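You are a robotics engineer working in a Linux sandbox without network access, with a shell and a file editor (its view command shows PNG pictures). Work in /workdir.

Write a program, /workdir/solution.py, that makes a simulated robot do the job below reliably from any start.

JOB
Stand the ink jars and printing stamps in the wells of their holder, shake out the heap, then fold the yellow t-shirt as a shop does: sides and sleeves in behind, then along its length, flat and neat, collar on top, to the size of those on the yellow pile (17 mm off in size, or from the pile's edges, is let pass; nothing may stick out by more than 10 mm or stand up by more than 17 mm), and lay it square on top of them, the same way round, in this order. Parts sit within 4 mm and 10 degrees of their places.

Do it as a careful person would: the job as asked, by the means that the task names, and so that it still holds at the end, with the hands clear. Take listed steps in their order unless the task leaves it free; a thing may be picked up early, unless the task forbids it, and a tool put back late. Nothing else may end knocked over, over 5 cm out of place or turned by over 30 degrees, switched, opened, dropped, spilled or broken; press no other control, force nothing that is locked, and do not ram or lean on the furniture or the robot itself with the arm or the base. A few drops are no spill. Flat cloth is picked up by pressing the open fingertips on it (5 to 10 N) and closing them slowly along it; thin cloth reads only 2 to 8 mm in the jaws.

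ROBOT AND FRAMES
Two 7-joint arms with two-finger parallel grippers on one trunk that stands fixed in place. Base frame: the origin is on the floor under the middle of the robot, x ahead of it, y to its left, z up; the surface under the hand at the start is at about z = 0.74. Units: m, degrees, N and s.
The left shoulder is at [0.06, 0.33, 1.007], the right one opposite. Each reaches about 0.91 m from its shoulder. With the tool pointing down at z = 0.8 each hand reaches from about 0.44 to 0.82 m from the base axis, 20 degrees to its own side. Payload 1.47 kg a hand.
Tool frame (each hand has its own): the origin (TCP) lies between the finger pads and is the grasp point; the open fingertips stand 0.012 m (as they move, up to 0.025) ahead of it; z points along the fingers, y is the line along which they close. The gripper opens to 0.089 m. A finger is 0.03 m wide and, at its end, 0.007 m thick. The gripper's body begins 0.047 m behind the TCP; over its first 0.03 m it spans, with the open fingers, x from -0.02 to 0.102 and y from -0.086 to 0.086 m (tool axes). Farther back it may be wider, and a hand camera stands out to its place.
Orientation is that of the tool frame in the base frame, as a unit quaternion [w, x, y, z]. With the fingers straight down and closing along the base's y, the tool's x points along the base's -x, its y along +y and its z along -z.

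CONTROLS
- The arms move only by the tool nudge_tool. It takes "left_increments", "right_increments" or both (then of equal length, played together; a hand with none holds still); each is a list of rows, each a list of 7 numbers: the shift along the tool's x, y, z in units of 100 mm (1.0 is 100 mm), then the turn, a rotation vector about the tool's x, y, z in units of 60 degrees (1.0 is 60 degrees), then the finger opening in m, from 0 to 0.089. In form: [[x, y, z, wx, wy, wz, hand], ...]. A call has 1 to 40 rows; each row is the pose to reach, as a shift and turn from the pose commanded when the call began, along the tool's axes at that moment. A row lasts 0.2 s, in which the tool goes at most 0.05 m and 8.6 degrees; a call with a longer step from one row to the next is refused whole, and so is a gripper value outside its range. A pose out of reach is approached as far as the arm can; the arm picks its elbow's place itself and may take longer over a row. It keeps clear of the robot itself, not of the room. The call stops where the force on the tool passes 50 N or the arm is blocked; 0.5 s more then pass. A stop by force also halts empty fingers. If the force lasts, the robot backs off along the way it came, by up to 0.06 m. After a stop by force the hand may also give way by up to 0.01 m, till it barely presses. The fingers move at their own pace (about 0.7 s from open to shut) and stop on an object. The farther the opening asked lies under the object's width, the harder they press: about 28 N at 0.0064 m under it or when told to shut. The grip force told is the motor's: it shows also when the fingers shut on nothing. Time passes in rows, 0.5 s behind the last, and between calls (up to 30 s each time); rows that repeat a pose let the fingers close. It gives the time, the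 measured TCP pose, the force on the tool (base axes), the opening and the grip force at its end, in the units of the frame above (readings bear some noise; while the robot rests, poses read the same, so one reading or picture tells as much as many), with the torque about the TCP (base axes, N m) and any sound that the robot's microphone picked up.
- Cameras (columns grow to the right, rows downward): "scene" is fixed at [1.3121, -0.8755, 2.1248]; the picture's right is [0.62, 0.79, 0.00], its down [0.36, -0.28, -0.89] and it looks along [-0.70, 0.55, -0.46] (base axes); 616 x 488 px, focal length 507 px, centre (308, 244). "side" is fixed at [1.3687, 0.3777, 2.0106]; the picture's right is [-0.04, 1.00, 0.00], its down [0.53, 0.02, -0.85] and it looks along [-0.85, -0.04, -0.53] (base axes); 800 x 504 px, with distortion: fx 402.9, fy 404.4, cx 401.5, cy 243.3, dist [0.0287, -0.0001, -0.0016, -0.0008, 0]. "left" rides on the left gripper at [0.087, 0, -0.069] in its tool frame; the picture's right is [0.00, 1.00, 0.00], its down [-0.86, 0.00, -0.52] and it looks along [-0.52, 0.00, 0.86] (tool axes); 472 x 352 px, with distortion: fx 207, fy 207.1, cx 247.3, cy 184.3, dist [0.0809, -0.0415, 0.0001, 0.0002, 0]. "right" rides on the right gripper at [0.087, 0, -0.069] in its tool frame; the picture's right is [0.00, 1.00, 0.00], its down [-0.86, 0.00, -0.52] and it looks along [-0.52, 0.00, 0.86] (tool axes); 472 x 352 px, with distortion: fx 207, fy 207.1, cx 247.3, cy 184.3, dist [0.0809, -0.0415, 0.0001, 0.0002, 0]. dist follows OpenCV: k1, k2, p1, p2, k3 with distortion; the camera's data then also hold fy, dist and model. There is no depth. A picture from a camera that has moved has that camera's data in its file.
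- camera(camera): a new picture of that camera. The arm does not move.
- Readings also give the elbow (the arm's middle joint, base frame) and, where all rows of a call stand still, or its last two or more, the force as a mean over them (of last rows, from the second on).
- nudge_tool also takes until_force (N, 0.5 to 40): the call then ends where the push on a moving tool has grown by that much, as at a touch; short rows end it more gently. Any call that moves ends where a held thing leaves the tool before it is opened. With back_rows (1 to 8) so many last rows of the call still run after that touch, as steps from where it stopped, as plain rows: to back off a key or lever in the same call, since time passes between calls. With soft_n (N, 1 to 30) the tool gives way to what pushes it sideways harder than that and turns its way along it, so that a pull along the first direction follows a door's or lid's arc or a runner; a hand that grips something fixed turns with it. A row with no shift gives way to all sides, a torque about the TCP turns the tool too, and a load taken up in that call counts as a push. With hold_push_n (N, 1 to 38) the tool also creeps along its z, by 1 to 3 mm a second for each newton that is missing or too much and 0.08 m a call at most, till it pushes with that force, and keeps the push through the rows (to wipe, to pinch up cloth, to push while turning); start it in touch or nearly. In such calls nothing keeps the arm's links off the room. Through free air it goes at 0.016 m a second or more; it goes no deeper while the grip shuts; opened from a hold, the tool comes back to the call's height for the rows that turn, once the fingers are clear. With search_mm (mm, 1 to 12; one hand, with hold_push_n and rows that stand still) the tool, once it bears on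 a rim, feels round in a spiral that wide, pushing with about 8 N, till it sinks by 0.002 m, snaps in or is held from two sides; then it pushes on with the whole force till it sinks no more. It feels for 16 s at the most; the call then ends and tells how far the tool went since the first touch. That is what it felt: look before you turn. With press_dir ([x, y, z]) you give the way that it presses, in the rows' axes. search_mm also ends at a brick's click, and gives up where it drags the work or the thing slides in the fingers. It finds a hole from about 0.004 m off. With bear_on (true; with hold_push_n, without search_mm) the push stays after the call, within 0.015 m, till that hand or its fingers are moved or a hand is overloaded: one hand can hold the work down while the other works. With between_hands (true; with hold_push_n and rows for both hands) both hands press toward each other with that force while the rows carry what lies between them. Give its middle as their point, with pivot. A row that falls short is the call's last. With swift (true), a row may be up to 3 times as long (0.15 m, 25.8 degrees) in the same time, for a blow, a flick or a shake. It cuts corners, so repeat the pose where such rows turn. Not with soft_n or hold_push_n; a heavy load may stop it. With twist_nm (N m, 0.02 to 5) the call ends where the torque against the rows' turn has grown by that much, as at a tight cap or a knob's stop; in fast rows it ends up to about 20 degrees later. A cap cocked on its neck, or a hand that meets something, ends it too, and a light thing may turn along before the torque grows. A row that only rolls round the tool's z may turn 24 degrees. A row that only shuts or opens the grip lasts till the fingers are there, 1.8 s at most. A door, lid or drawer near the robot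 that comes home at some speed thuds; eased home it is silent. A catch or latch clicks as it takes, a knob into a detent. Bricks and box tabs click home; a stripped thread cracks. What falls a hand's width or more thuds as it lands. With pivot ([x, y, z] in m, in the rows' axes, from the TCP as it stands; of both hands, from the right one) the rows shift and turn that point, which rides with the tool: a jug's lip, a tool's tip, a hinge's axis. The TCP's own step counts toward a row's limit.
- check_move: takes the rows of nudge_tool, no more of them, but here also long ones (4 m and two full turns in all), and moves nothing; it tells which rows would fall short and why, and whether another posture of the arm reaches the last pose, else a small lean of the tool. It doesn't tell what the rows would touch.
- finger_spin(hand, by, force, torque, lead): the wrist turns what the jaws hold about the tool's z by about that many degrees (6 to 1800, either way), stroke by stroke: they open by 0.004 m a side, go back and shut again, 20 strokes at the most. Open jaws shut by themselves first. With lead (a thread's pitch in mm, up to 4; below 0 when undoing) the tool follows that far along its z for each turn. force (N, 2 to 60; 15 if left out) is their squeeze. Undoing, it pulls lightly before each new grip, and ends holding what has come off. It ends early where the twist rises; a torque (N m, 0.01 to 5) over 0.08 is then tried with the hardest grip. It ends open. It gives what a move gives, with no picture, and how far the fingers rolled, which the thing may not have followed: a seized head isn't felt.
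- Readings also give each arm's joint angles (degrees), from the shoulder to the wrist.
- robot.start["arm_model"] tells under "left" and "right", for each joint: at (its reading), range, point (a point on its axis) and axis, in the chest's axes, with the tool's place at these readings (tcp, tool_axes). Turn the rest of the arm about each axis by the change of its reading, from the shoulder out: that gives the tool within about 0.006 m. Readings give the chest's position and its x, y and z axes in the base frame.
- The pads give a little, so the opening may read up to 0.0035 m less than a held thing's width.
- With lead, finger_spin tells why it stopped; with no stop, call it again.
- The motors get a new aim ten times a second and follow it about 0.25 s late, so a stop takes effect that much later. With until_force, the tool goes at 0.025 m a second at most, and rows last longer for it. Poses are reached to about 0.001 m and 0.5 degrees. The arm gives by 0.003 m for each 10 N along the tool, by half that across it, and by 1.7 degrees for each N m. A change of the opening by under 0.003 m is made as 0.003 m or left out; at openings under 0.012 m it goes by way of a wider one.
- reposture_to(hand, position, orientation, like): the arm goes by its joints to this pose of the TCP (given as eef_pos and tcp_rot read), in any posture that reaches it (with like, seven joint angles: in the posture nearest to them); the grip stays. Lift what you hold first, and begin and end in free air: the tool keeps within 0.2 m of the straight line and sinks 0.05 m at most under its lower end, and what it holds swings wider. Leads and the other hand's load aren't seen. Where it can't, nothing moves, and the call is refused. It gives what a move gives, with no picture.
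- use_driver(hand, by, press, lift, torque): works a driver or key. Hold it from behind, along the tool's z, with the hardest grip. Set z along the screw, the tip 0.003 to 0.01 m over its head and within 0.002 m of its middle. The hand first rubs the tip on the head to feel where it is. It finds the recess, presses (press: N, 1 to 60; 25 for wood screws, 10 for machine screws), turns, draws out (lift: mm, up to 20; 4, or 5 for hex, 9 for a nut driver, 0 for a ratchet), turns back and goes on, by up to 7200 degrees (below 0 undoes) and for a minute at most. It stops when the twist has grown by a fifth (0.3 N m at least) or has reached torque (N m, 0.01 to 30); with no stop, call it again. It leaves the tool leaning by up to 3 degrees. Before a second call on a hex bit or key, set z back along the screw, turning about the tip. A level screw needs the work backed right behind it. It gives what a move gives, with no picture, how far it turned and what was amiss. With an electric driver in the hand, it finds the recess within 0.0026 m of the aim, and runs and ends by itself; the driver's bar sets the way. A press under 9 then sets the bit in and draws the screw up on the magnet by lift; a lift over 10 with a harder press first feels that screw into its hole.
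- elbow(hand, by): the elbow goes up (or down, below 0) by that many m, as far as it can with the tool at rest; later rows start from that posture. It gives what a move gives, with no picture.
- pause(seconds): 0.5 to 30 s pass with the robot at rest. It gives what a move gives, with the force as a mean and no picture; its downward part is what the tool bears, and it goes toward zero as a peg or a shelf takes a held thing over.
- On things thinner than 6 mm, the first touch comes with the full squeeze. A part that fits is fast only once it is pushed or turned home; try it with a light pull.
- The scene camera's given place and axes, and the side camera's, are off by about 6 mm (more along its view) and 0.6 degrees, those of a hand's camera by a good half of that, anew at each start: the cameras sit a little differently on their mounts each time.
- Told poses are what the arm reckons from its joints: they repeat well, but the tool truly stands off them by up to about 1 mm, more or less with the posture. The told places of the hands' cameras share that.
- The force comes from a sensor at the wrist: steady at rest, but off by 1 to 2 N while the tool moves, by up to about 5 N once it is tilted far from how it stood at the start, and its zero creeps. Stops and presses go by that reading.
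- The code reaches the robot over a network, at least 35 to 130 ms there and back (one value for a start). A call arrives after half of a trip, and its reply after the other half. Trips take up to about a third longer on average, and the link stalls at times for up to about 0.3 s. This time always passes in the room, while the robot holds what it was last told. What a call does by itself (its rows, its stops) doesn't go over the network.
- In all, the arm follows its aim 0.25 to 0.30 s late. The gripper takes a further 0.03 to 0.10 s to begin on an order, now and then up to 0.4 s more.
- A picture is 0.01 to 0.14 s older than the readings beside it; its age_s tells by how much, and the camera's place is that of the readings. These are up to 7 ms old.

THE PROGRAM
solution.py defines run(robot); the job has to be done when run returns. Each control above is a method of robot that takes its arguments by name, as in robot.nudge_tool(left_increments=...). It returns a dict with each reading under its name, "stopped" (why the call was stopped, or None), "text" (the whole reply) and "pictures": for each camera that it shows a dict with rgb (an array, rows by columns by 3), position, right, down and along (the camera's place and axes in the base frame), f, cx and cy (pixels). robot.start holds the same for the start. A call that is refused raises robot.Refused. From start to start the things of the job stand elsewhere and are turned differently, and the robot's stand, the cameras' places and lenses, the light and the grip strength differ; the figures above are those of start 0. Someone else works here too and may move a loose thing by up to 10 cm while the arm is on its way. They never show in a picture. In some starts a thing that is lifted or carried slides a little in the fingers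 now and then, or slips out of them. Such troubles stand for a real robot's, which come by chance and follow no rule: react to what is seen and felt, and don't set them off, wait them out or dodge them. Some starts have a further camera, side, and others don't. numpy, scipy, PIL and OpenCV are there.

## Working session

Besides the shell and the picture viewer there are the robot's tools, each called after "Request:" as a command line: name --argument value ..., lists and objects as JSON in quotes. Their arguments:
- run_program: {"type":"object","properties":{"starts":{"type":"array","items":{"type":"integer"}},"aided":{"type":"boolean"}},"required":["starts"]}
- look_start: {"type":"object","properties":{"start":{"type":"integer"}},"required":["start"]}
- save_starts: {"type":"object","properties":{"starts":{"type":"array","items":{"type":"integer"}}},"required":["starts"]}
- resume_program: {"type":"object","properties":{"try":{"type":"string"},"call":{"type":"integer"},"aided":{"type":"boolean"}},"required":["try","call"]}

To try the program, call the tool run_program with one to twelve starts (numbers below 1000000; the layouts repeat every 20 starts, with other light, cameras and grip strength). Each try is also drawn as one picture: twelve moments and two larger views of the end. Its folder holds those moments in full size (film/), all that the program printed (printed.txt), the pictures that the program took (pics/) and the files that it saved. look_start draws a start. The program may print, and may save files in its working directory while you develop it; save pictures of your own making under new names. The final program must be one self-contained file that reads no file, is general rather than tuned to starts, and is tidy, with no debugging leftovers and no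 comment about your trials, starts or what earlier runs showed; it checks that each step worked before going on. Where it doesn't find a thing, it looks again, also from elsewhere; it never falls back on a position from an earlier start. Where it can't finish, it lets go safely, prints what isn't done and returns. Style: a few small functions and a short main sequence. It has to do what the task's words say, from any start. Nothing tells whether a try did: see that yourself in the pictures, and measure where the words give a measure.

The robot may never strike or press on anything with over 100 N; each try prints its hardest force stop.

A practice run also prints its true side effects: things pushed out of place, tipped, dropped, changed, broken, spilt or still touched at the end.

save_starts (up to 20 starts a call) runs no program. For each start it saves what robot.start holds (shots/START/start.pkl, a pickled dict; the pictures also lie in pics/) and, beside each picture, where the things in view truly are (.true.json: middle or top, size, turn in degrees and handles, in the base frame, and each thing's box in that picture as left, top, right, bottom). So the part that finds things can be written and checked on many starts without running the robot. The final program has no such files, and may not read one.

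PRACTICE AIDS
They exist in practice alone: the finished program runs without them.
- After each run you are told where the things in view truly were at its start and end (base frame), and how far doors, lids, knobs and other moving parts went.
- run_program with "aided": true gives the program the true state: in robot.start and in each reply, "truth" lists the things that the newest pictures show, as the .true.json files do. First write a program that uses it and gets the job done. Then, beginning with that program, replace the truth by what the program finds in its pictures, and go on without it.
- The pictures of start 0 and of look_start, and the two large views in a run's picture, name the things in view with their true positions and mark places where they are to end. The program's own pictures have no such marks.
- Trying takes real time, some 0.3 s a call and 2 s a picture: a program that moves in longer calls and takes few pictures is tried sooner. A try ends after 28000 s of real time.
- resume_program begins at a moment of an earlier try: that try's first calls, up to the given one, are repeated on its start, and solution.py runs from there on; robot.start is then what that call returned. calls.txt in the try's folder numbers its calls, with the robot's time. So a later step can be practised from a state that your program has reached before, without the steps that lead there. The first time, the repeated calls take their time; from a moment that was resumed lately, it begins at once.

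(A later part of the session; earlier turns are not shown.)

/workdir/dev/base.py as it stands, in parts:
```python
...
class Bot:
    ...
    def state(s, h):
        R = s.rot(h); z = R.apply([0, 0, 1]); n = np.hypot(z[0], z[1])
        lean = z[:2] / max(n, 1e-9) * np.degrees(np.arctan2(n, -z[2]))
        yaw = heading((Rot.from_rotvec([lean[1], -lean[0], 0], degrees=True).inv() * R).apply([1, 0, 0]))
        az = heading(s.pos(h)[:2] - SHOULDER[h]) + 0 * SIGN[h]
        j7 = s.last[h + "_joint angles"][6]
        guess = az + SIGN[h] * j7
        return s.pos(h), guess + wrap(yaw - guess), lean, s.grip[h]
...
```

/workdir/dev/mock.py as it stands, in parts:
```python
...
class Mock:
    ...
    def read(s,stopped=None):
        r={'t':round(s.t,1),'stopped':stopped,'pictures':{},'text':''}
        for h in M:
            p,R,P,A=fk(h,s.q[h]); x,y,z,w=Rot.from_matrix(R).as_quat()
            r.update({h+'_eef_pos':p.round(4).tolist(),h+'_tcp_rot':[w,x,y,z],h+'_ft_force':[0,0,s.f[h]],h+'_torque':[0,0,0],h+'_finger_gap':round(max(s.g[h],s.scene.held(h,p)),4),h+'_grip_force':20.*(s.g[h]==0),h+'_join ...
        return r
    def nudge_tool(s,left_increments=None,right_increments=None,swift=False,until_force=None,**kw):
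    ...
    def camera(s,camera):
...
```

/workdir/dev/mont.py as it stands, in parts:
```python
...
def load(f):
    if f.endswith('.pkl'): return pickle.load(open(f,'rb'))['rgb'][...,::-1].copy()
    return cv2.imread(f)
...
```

View /workdir/v/a.png

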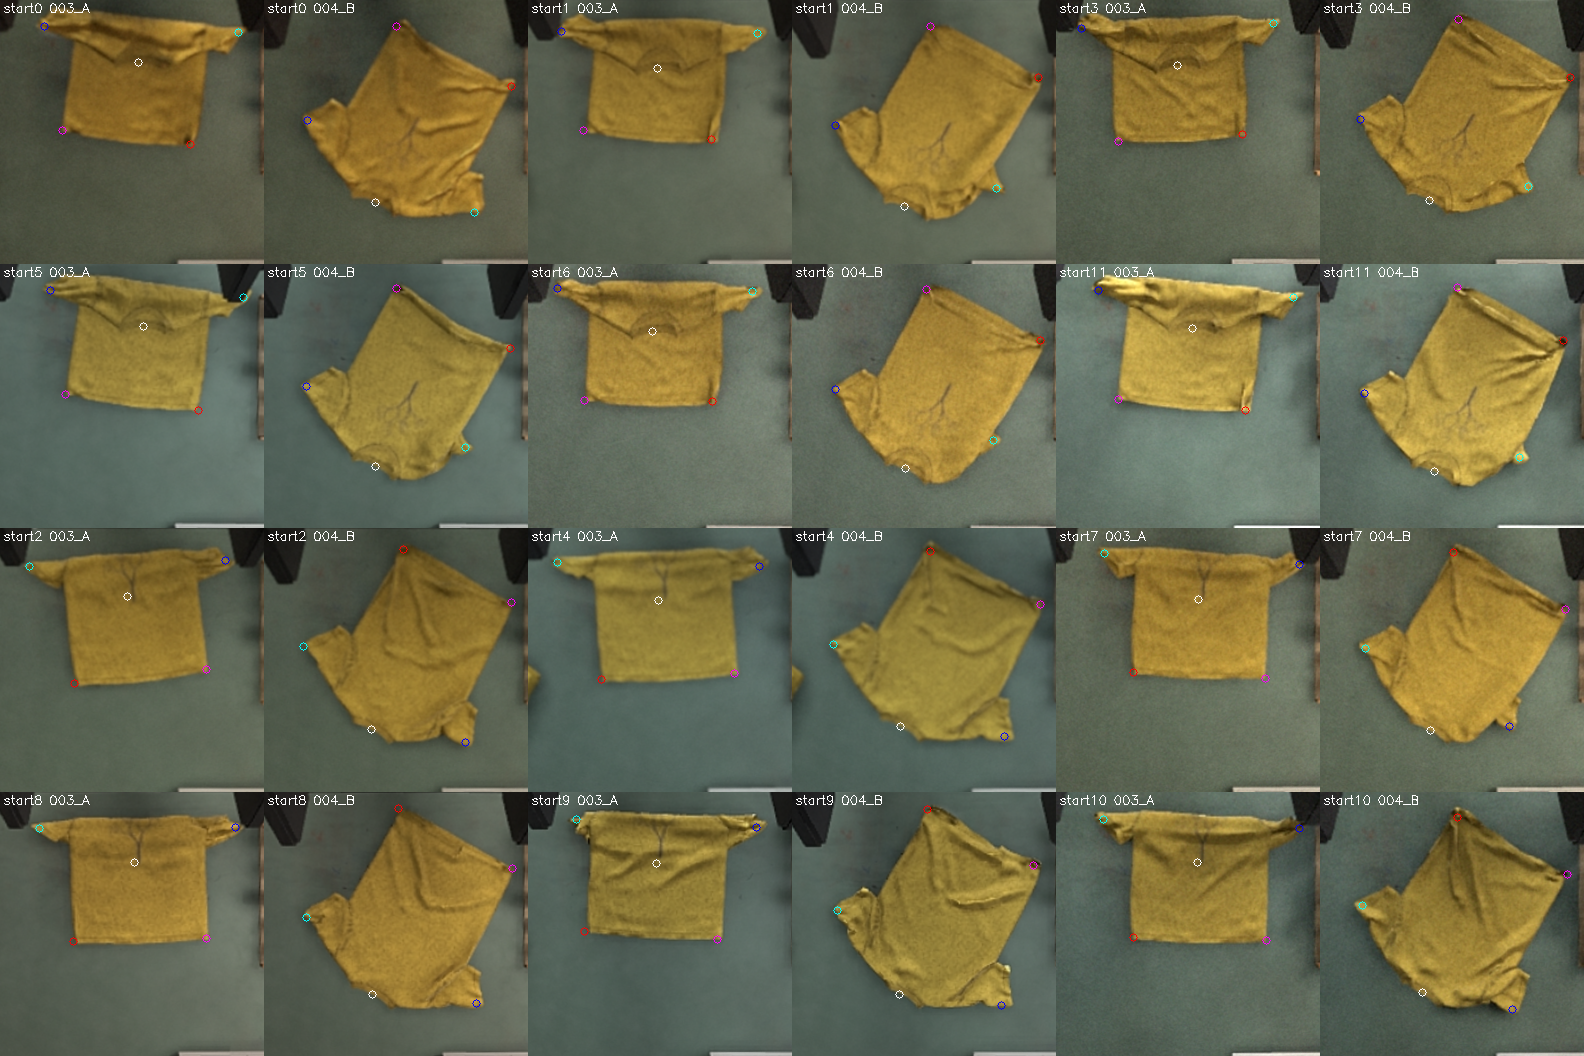

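```bash
cd /workdir; python3 - <<'E'
import pickle,glob,cv2,numpy as np
T=[]
for i,ks in ((2,(0,1,2)),(0,(1,)),(11,(0,1)),(8,(0,1)),(9,(1,))):
    fs=sorted(glob.glob(f'runs/006_start{i}/shot*raw.pkl'))
    for k in ks:
        im=pickle.load(open(fs[k],'rb'))['rgb'][...,::-1].copy(); cv2.putText(im,f'{i}:{k}',(3,14),0,.5,(255,255,255),1); T.append(im)
cv2.imwrite('v/a.png',np.vstack([np.hstack(T[i:i+3]) for i in (0,3,6)]))
import json
for i in range(20):
    t=[x for f in glob.glob(f'shots/{i}/pics/*.true.json') for x in (lambda j:j if isinstance(j,list) else j.get('things',[]))(json.load(open(f))) if x['name']=='yellow t-shirt']
    print(i, np.round(t[0]['own_corners'][0],2) if t else None, end='; ')
E
```

```text
0 [ 0.24 -0.14  0.74]; 1 [ 0.24 -0.14  0.74]; 2 [ 0.4  -0.15  0.74]; 3 [ 0.24 -0.14  0.74]; 4 [ 0.4  -0.15  0.74]; 5 [ 0.24 -0.14  0.74]; 6 [ 0.24 -0.14  0.74]; 7 [ 0.4  -0.15  0.74]; 8 [ 0.4  -0.15  0.74]; 9 [ 0.4  -0.15  0.74]; 10 [ 0.4  -0.15  0.74]; 11 [ 0.24 -0.14  0.74]; 12 [ 0.4  -0.15  0.74]; 13 [ 0.24 -0.14  0.74]; 14 [ 0.4  -0.15  0.74]; 15 [ 0.4  -0.15  0.74]; 16 [ 0.24 -0.14  0.74]; 17 [ 0.24 -0.14  0.74]; 18 [ 0.4  -0.15  0.74]; 19 [ 0.4  -0.15  0.74]; 
```

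View /workdir/v/a.png

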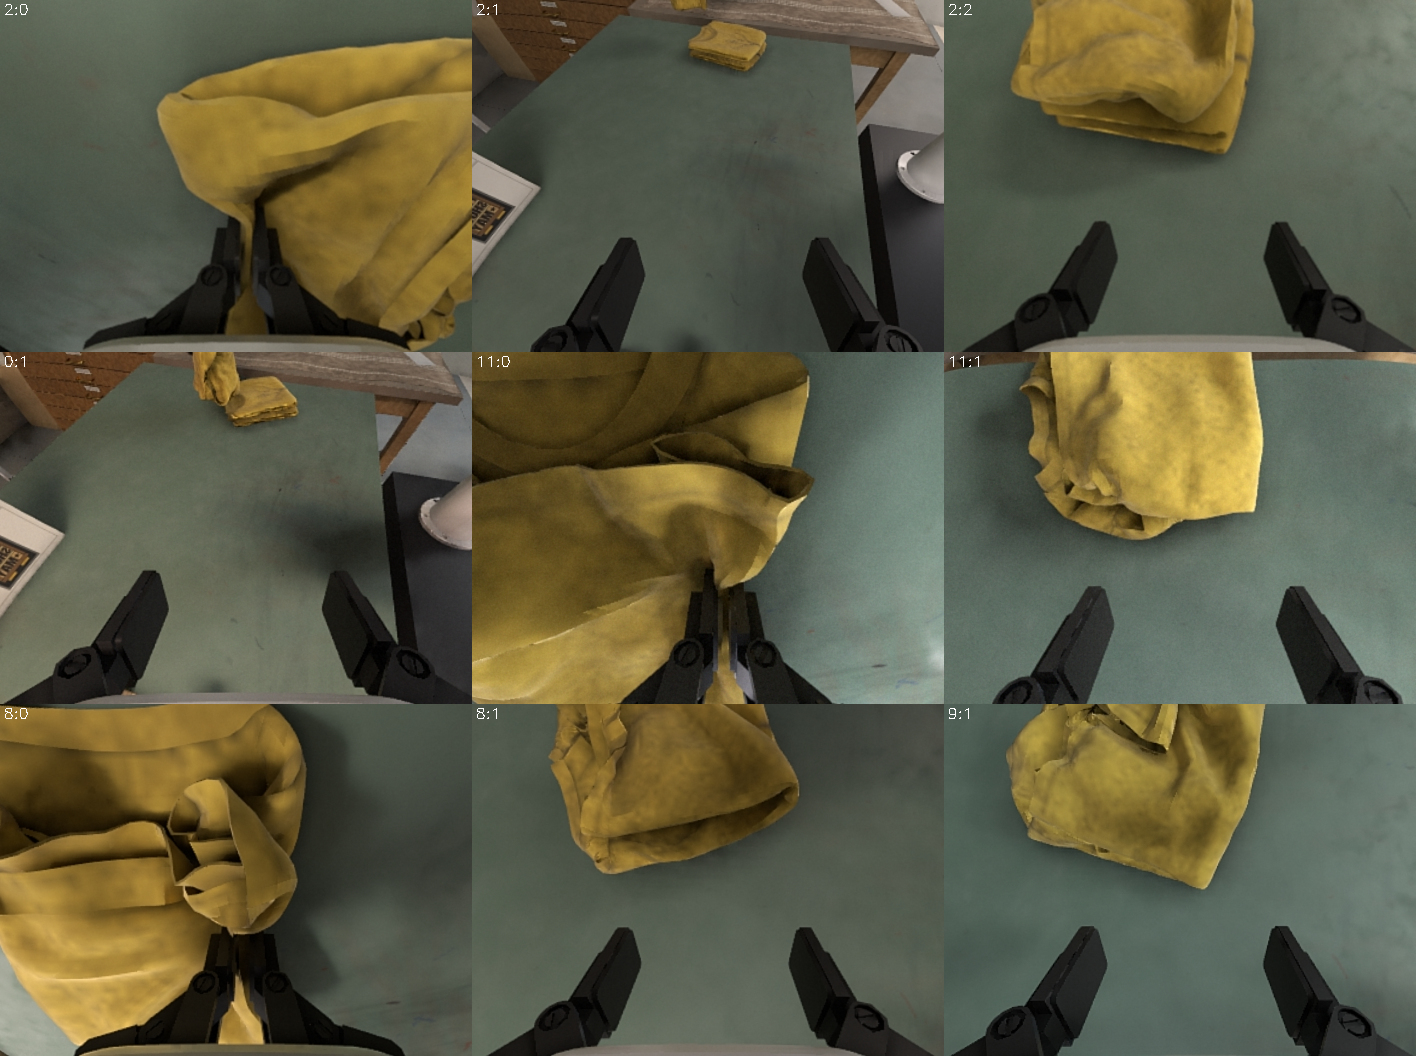

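```bash
cd /workdir; cat > dev/c1_motion.py <<'E'
import cv2
import numpy as np
from scipy.optimize import least_squares
from scipy.spatial.transform import Rotation

TABLE = 0.74
OPEN = 0.089
HANDS = ("left", "right")
SHOULDER = {"left": np.array([0.06, 0.33, 1.007]), "right": np.array([0.06, -0.33, 1.007])}


class Trouble(Exception):
    """A step did not go as planned."""


# ---------------------------------------------------------------- geometry

def unit(v):
    return np.asarray(v, float) / np.linalg.norm(v)


def ray(degrees):
    return np.array([np.cos(np.radians(degrees)), np.sin(np.radians(degrees))])


def heading(v):
    return float(np.degrees(np.arctan2(v[1], v[0])))


def wrap(angle, span=360):
    return (angle + span / 2) % span - span / 2


def at(xy, z):
    return np.array([xy[0], xy[1], z], float)


def outward(hand, point):
    """Heading from the hand's shoulder to a point."""
    return heading(np.asarray(point)[:2] - SHOULDER[hand][:2])


def nearest_yaw(hand, point, yaw, span=360):
    """The yaw, give or take whole spans, that is farthest from the wrist's end stops."""
    return outward(hand, point) + wrap(yaw - outward(hand, point), span)


# ---------------------------------------------------------------- motion
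# A hand's pose is a dict: tip (the lowest point of the fingers, under their middle), yaw (the
# heading of its camera side), lean (degrees by which the fingers swing along x and y) and grip.

def tool_rotation(yaw, lean):
    return Rotation.from_rotvec([lean[1], -lean[0], 0], degrees=True) * Rotation.from_euler("xz", [180, yaw], degrees=True)


def tip_offset(rotation, grip):
    """From the TCP to the tip."""
    axes = rotation.as_matrix()
    length = np.sqrt(0.055 ** 2 - max(grip / 2 - 0.009, 0) ** 2) - 0.03
    return axes[:, 2] * length - [0, 0, 0.013 * abs(axes[2, 0]) + (grip / 2 + 0.005) * abs(axes[2, 1])]


def lean_to_reach(hand, tip, lean=(0, 0)):
    """The wanted lean, with as much outward lean added as the arm needs to reach the tip."""
    leans = np.asarray(lean) + np.arange(0, 70, 0.25)[:, None] * ray(outward(hand, tip))
    tilt = np.radians(np.linalg.norm(leans, axis=1, keepdims=True))
    fingers = np.hstack([np.radians(leans) * np.sinc(tilt / np.pi), -np.cos(tilt)])
    wrist = tip - 0.271 * fingers - SHOULDER[hand]
    span = np.hypot((wrist * fingers).sum(1), np.linalg.norm(np.cross(wrist, fingers), axis=1) - 0.076)
    return leans[np.argmax(span <= max(0.618, span.min()))]


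class Arms:
    def __init__(self, robot):
        self.robot = robot
        self.state = robot.start
        self.grip = {hand: 0.0 if self.state[hand + "_grip_force"] > 5 else min(OPEN, self.gap(hand)) for hand in HANDS}

    def gap(self, hand):
        return self.state[hand + "_finger_gap"]

    def force(self, hand):
        return np.array(self.state[hand + "_ft_force"], float)

    def tcp(self, hand):
        return np.array(self.state[hand + "_eef_pos"], float), Rotation.from_quat(np.roll(self.state[hand + "_tcp_rot"], -1))

    def pose(self, hand):
        position, rotation = self.tcp(hand)
        fingers = rotation.apply([0, 0, 1])
        lean = ray(heading(fingers)) * np.degrees(np.arctan2(np.hypot(*fingers[:2]), -fingers[2]))
        yaw = heading((rotation.inv() * tool_rotation(0, lean)).apply([1, 0, 0]))
        return dict(tip=position + tip_offset(rotation, self.grip[hand]), yaw=nearest_yaw(hand, position, yaw), lean=lean, grip=self.grip[hand])

    def plan(self, legs, step, turn):
        """Rows of (TCP, rotation, grip) for each hand. A leg maps hands to the parts of their poses that change."""
        now = {hand: self.pose(hand) for leg in legs for hand in leg if hand in HANDS}
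        rows = {hand: [] for hand in now}
        for leg in legs:
            goal = {hand: {key: np.asarray(value, float) for key, value in {**now[hand], **leg.get(hand, {})}.items()} for hand in now}

            def between(hand, share):
                tip, yaw, lean, grip = (now[hand][key] + share * (goal[hand][key] - now[hand][key]) for key in ("tip", "yaw", "lean", "grip"))
                rotation = tool_rotation(yaw, lean_to_reach(hand, tip, lean))
                return tip - tip_offset(rotation, grip), rotation, float(np.clip(grip, 0, OPEN))

            shares = np.linspace(0, 1, 13)
            cost = np.full(12, leg.get("rows", 1) / 12.01)
            for hand in now:
                path = [between(hand, share) for share in shares]
                cost = np.maximum(cost, [max(np.linalg.norm(b[0] - a[0]) / leg.get("step", step), np.degrees((a[1].inv() * b[1]).magnitude()) / turn)
                                         for a, b in zip(path, path[1:])])
            total = np.append(0, np.cumsum(cost))
            for share in np.interp(np.linspace(0, total[-1], int(np.ceil(total[-1])) + 1)[1:], total, shares):
                for hand in now:
                    rows[hand].append(between(hand, share))
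            now = goal
        return rows

    def send(self, rows, **options):
        """Plays the rows; each call's rows count from where the tools then are."""
        while rows[next(iter(rows))]:
            increments, limit = {}, 3 if options.get("swift") else 1
            lead = {hand: self.tcp(hand) for hand in rows}
            pieces = int(max(max(np.linalg.norm(rows[hand][0][0] - position) / 0.048, np.degrees((rotation.inv() * rows[hand][0][1]).magnitude()) / 8.3)
                             for hand, (position, rotation) in lead.items()) / limit) + 1
            for hand, (position, rotation) in lead.items():
                chunk, rows[hand] = rows[hand][:41 - pieces], rows[hand][41 - pieces:]
                table = [np.concatenate([rotation.inv().apply(p - position) * 10, (rotation.inv() * r).as_rotvec(degrees=True) / 60, [grip]]) for p, r, grip in chunk]
                lead_in = [np.append(table[0][:6] * k / pieces, table[0][6]) for k in range(1, pieces)]
                increments[hand + "_increments"] = np.array(lead_in + table).tolist()
                lead[hand] = chunk[-1]
            self.state = self.robot.nudge_tool(**increments, **options)
            short = any(np.linalg.norm(self.tcp(hand)[0] - lead[hand][0]) > 0.012 for hand in rows)
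            for hand in rows:
                cut = self.state["stopped"] or short
                self.grip[hand] = lead[hand][2] if not cut else 0.0 if self.state[hand + "_grip_force"] > 5 else min(OPEN, self.gap(hand))
            if self.state["stopped"] and "until_force" in options:
                return self.state["stopped"]
            if self.state["stopped"] or short:
                raise Trouble(self.state["stopped"] or "an arm fell short of its goal")
        return None

    def move(self, *legs, step=0.044, turn=7.5, **options):
        return self.send(self.plan(legs, step, turn), **options)

    def picture(self, hand):
        return self.robot.camera(camera=hand)["pictures"][hand]
E
cat > dev/c2_vision.py <<'E'

# ---------------------------------------------------------------- seeing

CORNER, CELL, CELLS = np.array([0.1, -0.95]), 0.002, (420, 680)


def project(picture, points):
    """Pixels (column, row) of points in the base frame."""
    offset = np.asarray(points, float) - picture["position"]
    depth = np.maximum(offset @ picture["along"], 1e-3)
    x, y = offset @ picture["right"] / depth, offset @ picture["down"] / depth
    k1, k2, p1, p2, k3 = picture.get("dist", np.zeros(5))
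    r2 = np.minimum(x * x + y * y, 2.4)
    radial = 1 + k1 * r2 + k2 * r2 ** 2 + k3 * r2 ** 3
    return np.stack([picture["cx"] + picture["f"] * (x * radial + 2 * p1 * x * y + p2 * (r2 + 2 * x * x)),
                     picture["cy"] + picture.get("fy", picture["f"]) * (y * radial + p1 * (r2 + 2 * y * y) + 2 * p2 * x * y)], -1)


def colours(picture, xy, z):
    """What the picture shows at a grid of places on the level plane at height z."""
    pixels = project(picture, np.dstack([xy, np.full(xy.shape[:2], z)])).astype(np.float32)
    return cv2.remap(picture["rgb"].astype(np.float32), pixels, None, cv2.INTER_LINEAR)


def top_view(picture, z):
    return colours(picture, CORNER + CELL * np.indices(CELLS).transpose(1, 2, 0), z)


class Patch:
    """A yellow patch as seen from above."""

    def __init__(self, mask):
        mask = mask.astype(np.uint8)
        rim = max(cv2.findContours(mask, cv2.RETR_EXTERNAL, cv2.CHAIN_APPROX_NONE)[0], key=len)
        cv2.drawContours(mask, [rim], 0, 1, -1)
        self.rim = CORNER + CELL * rim[:, 0, ::-1]
        self.points = CORNER + CELL * np.argwhere(mask)
        self.centre = self.points.mean(0)
        self.area = mask.sum() * CELL ** 2
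        inside, outside = (cv2.distanceTransform(m, cv2.DIST_L2, 5) for m in (mask, 1 - mask))
        self.field = cv2.GaussianBlur(np.where(mask, 0.5 - inside, outside - 0.5).astype(np.float32), (0, 0), 1) * CELL

    def distance(self, points):
        """How far the points lie outside the patch."""
        return map_coordinates(self.field, ((np.asarray(points) - CORNER) / CELL).T, order=1, mode="nearest")


def yellow_patches(picture, z):
    red, green, blue = cv2.GaussianBlur(top_view(picture, z), (0, 0), 0.8).transpose(2, 0, 1)
    yellow = (red - blue > 0.42 * red + 4) & (green > 0.55 * red) & (green - blue > 0.35 * green)
    if yellow.any():
        yellow &= red - blue > 0.42 * np.median((red - blue)[yellow])
    count, labels, stats, _ = cv2.connectedComponentsWithStats(cv2.morphologyEx(yellow.astype(np.uint8), cv2.MORPH_OPEN, np.ones((3, 3))))
    return [Patch(labels == k) for k in range(1, count) if stats[k, 4] * CELL ** 2 > 0.012]


class Frame:
    """Flat coordinates on the table: v runs along a heading, u to the left of it."""

    def __init__(self, origin, course):
        self.origin, self.course = np.asarray(origin, float), course
        self.along, self.left = ray(course), ray(course + 90)

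    def xy(self, u, v):
        return self.origin + np.multiply.outer(u, self.left) + np.multiply.outer(v, self.along)

    def uv(self, points):
        return (points - self.origin) @ self.left, (points - self.origin) @ self.along


def find_hem(patch):
    """Fits the hem and the body's two sides to the outline: a frame at the hem's middle, its width and the misfit."""
    across, up = np.linspace(-0.45, 0.45, 16), np.linspace(0.02, 0.19, 10)

    def misfit(guess):
        frame, width = Frame(guess[:2], np.degrees(guess[2])), guess[3]
        outline = np.vstack([frame.xy(across * width, 0 * across), frame.xy(0 * up + width / 2, up), frame.xy(0 * up - width / 2, up)])
        return np.append(patch.distance(outline), 0.5 * (width - HEM))

    hull = cv2.approxPolyDP(cv2.convexHull(patch.rim.astype(np.float32)), 0.012, True)[:, 0].astype(float)
    fits = []
    for a, b in zip(hull, np.roll(hull, 1, 0)):
        course = heading(b - a) + 90
        course += 180 * (ray(course) @ (patch.centre - a) < 0)
        if np.linalg.norm(b - a) > 0.1:
            fits.append(least_squares(misfit, [*(a + b) / 2, np.radians(course), HEM], loss="soft_l1", f_scale=0.004, max_nfev=25).x)
    if not fits:
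        return None, 0, 1
    best = min(fits, key=lambda fit: np.abs(misfit(fit)).mean())
    return Frame(best[:2], wrap(np.degrees(best[2]))), best[3], np.abs(misfit(best)).mean()
E
sed -i 's/^from scipy.optimize import least_squares/from scipy.ndimage import map_coordinates\nfrom scipy.optimize import least_squares/; s/^OPEN = 0.089/OPEN = 0.089\nHEM = 0.305/' dev/c1_motion.py
cat > dev/load.py <<'E'
import glob,pickle,sys,time,os
for f in sorted(glob.glob('/workdir/dev/c[0-9]_*.py')): exec(compile(open(f).read(),f,'exec'))
def L(f): return pickle.load(open(f,'rb'))
E
python3 - <<'E'
exec(open('/workdir/dev/load.py').read())
for i in range(12):
  s=''
  for n in ('002_heap','003_A','004_B'):
    p=L(f'/workdir/runs/006_start{i}/shot_{n}.pkl'); t=time.process_time()
    P=min(yellow_patches(p,0.745),key=lambda q:np.linalg.norm(q.centre-[0.45,-0.2]))
    fr,w,m=find_hem(P); u,v=fr.uv(np.array(p['truth']['own_corners']+[p['truth']['neck']])[:,:2])
    s+=f'{n[4:]} a{P.area:.3f} m{m*1000:.1f} '+(f'w{w:.3f} u{(u[[0,1,4]]*1000).round().astype(int)} v{(v[[0,1,4]]*1000).round().astype(int)} | ' if n!='002_heap' else '| ')
  print(i,s,round(time.process_time()-t,2))
E
```

```text
0 heap a0.030 m13.1 | A a0.103 m2.2 w0.320 u[-146  159   -1] v[ 10   7 186] | B a0.137 m2.1 w0.317 u[ 156 -149    3] v[  3   7 394] |  0.07
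1 heap a0.029 m13.0 | A a0.098 m2.0 w0.314 u[-140  163    2] v[ 12   7 167] | B a0.130 m1.8 w0.299 u[ 138 -144   14] v[  1  24 421] |  0.06
2 heap a0.029 m11.5 | A a0.103 m1.6 w0.314 u[ 156 -156    8] v[ 10   6 200] | B a0.135 m1.6 w0.301 u[-146  138    0] v[ 16  -1 423] |  0.07
3 heap a0.029 m13.0 | A a0.098 m2.0 w0.313 u[-145  147    1] v[  8   5 178] | B a0.139 m1.4 w0.316 u[ 155 -143    7] v[ 10  21 425] |  0.07
4 heap a0.030 m11.7 | A a0.103 m1.5 w0.317 u[ 159 -155   12] v[  7   2 184] | B a0.135 m1.6 w0.310 u[-143  144   -1] v[ 16  -3 409] |  0.06
5 heap a0.027 m13.5 | A a0.095 m1.7 w0.311 u[-158  156   -4] v[  6   2 183] | B a0.122 m1.9 w0.303 u[ 155 -148   19] v[ -8   3 391] |  0.07
6 heap a0.029 m13.0 | A a0.098 m2.3 w0.315 u[-141  161    4] v[ 11   6 172] | B a0.131 m1.4 w0.309 u[ 142 -151    6] v[  1  24 418] |  0.07
7 heap a0.031 m11.4 | A a0.103 m1.7 w0.318 u[ 151 -159    4] v[  6   3 183] | B a0.128 m1.1 w0.307 u[-151  143   21] v[ 25   1 410] |  0.06
8 heap a0.029 m11.7 | A a0.101 m1.4 w0.317 u[ 157 -157    7] v[  7   4 188] | B a0.138 m1.0 w0.308 u[-157  144    0] v[  8   0 421] |  0.06
9 heap a0.030 m11.7 | A a0.097 m1.2 w0.316 u[ 164 -150    2] v[  3   1 170] | B a0.137 m2.8 w0.310 u[-156  128    3] v[ 11   3 422] |  0.07
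10 heap a0.031 m11.4 | A a0.102 m1.2 w0.318 u[ 151 -161    3] v[  6   5 186] | B a0.135 m2.0 w0.309 u[-143  149    8] v[ 16  -7 409] |  0.06
11 heap a0.029 m13.4 | A a0.099 m1.9 w0.296 u[-137 -144   40] v[303   3 158] | B a0.132 m2.7 w0.306 u[ 132 -145   11] v[  4  12 418] |  0.08
```

```bash
cd /workdir; sed -i 's/^HEM = 0.305/HEM = 0.313/' dev/c1_motion.py; python3 - <<'E'
import re
s=open('/workdir/dev/c2_vision.py').read()
s=s.replace("""        return np.append(patch.distance(outline), 0.5 * (width - HEM))
""","""        beyond = frame.xy(1.3 * across * width, 0 * across - 0.025)
        return np.concatenate([patch.distance(outline), np.minimum(patch.distance(beyond) - 0.015, 0), [0.5 * (width - HEM)]])
""")
open('/workdir/dev/c2_vision.py','w').write(s)
exec(open('/workdir/dev/load.py').read())
T=[]
for i in (0,1,3,5,6,11,2,4,7,8,9,10):
  s=''; row=[]
  for n in ('003_A','004_B'):
    p=L(f'/workdir/runs/006_start{i}/shot_{n}.pkl')
    P=min(yellow_patches(p,0.745),key=lambda q:np.linalg.norm(q.centre-[0.45,-0.2]))
    fr,w,m=find_hem(P)
    u,v=np.meshgrid(np.arange(-0.12,0.12,0.002),np.arange(0.44,0.14,-0.002))
    c=cv2.GaussianBlur(colours(p,fr.xy(u,v),0.745),(0,0),1.0)
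    q=(c[...,0]-c[...,2])/(c.sum(2)+1)
    ins=(P.distance(fr.xy(u,v).reshape(-1,2))<-0.012).reshape(u.shape)
    bg=cv2.medianBlur(np.clip(q*400,0,255).astype(np.uint8),21)/400
    d=np.where(ins,1-q/np.maximum(bg,.05),0)
    k=(abs(u)<0.06)&(v>0.18)&(v<0.33)&ins
    s+=f' m{m*1000:.1f} c{fr.course:.0f} p99 {np.percentile(d[k],99):.3f} n>.1 {(d[k]>.1).sum()} |'
    row.append(np.clip(d*1000,0,255).astype(np.uint8))
  print(i,s); T.append(np.vstack(row))
cv2.imwrite('/workdir/v/a.png',np.hstack(T))
E
```

```text
0  m1.4 c173 p99 0.086 n>.1 12 | m1.7 c-28 p99 0.068 n>.1 13 |
1  m1.3 c175 p99 0.059 n>.1 0 | m1.3 c-30 p99 0.083 n>.1 4 |
3  m1.4 c-178 p99 0.089 n>.1 19 | m0.9 c-29 p99 0.087 n>.1 12 |
5  m1.1 c173 p99 0.080 n>.1 15 | m1.4 c-30 p99 0.121 n>.1 100 |
6  m1.5 c178 p99 0.067 n>.1 10 | m1.0 c-28 p99 0.098 n>.1 38 |
11  m1.3 c174 p99 0.117 n>.1 38 | m1.9 c-28 p99 0.126 n>.1 117 |
2  m1.0 c-173 p99 0.101 n>.1 36 | m1.2 c-30 p99 0.048 n>.1 0 |
4  m1.0 c-176 p99 0.122 n>.1 101 | m1.1 c-29 p99 0.015 n>.1 0 |
7  m1.1 c178 p99 0.110 n>.1 42 | m0.8 c-31 p99 0.039 n>.1 0 |
8  m0.9 c-178 p99 0.109 n>.1 48 | m0.7 c-29 p99 0.026 n>.1 0 |
9  m0.7 c177 p99 0.147 n>.1 124 | m1.9 c-30 p99 0.028 n>.1 0 |
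10  m0.8 c179 p99 0.146 n>.1 165 | m1.4 c-32 p99 0.036 n>.1 0 |
```

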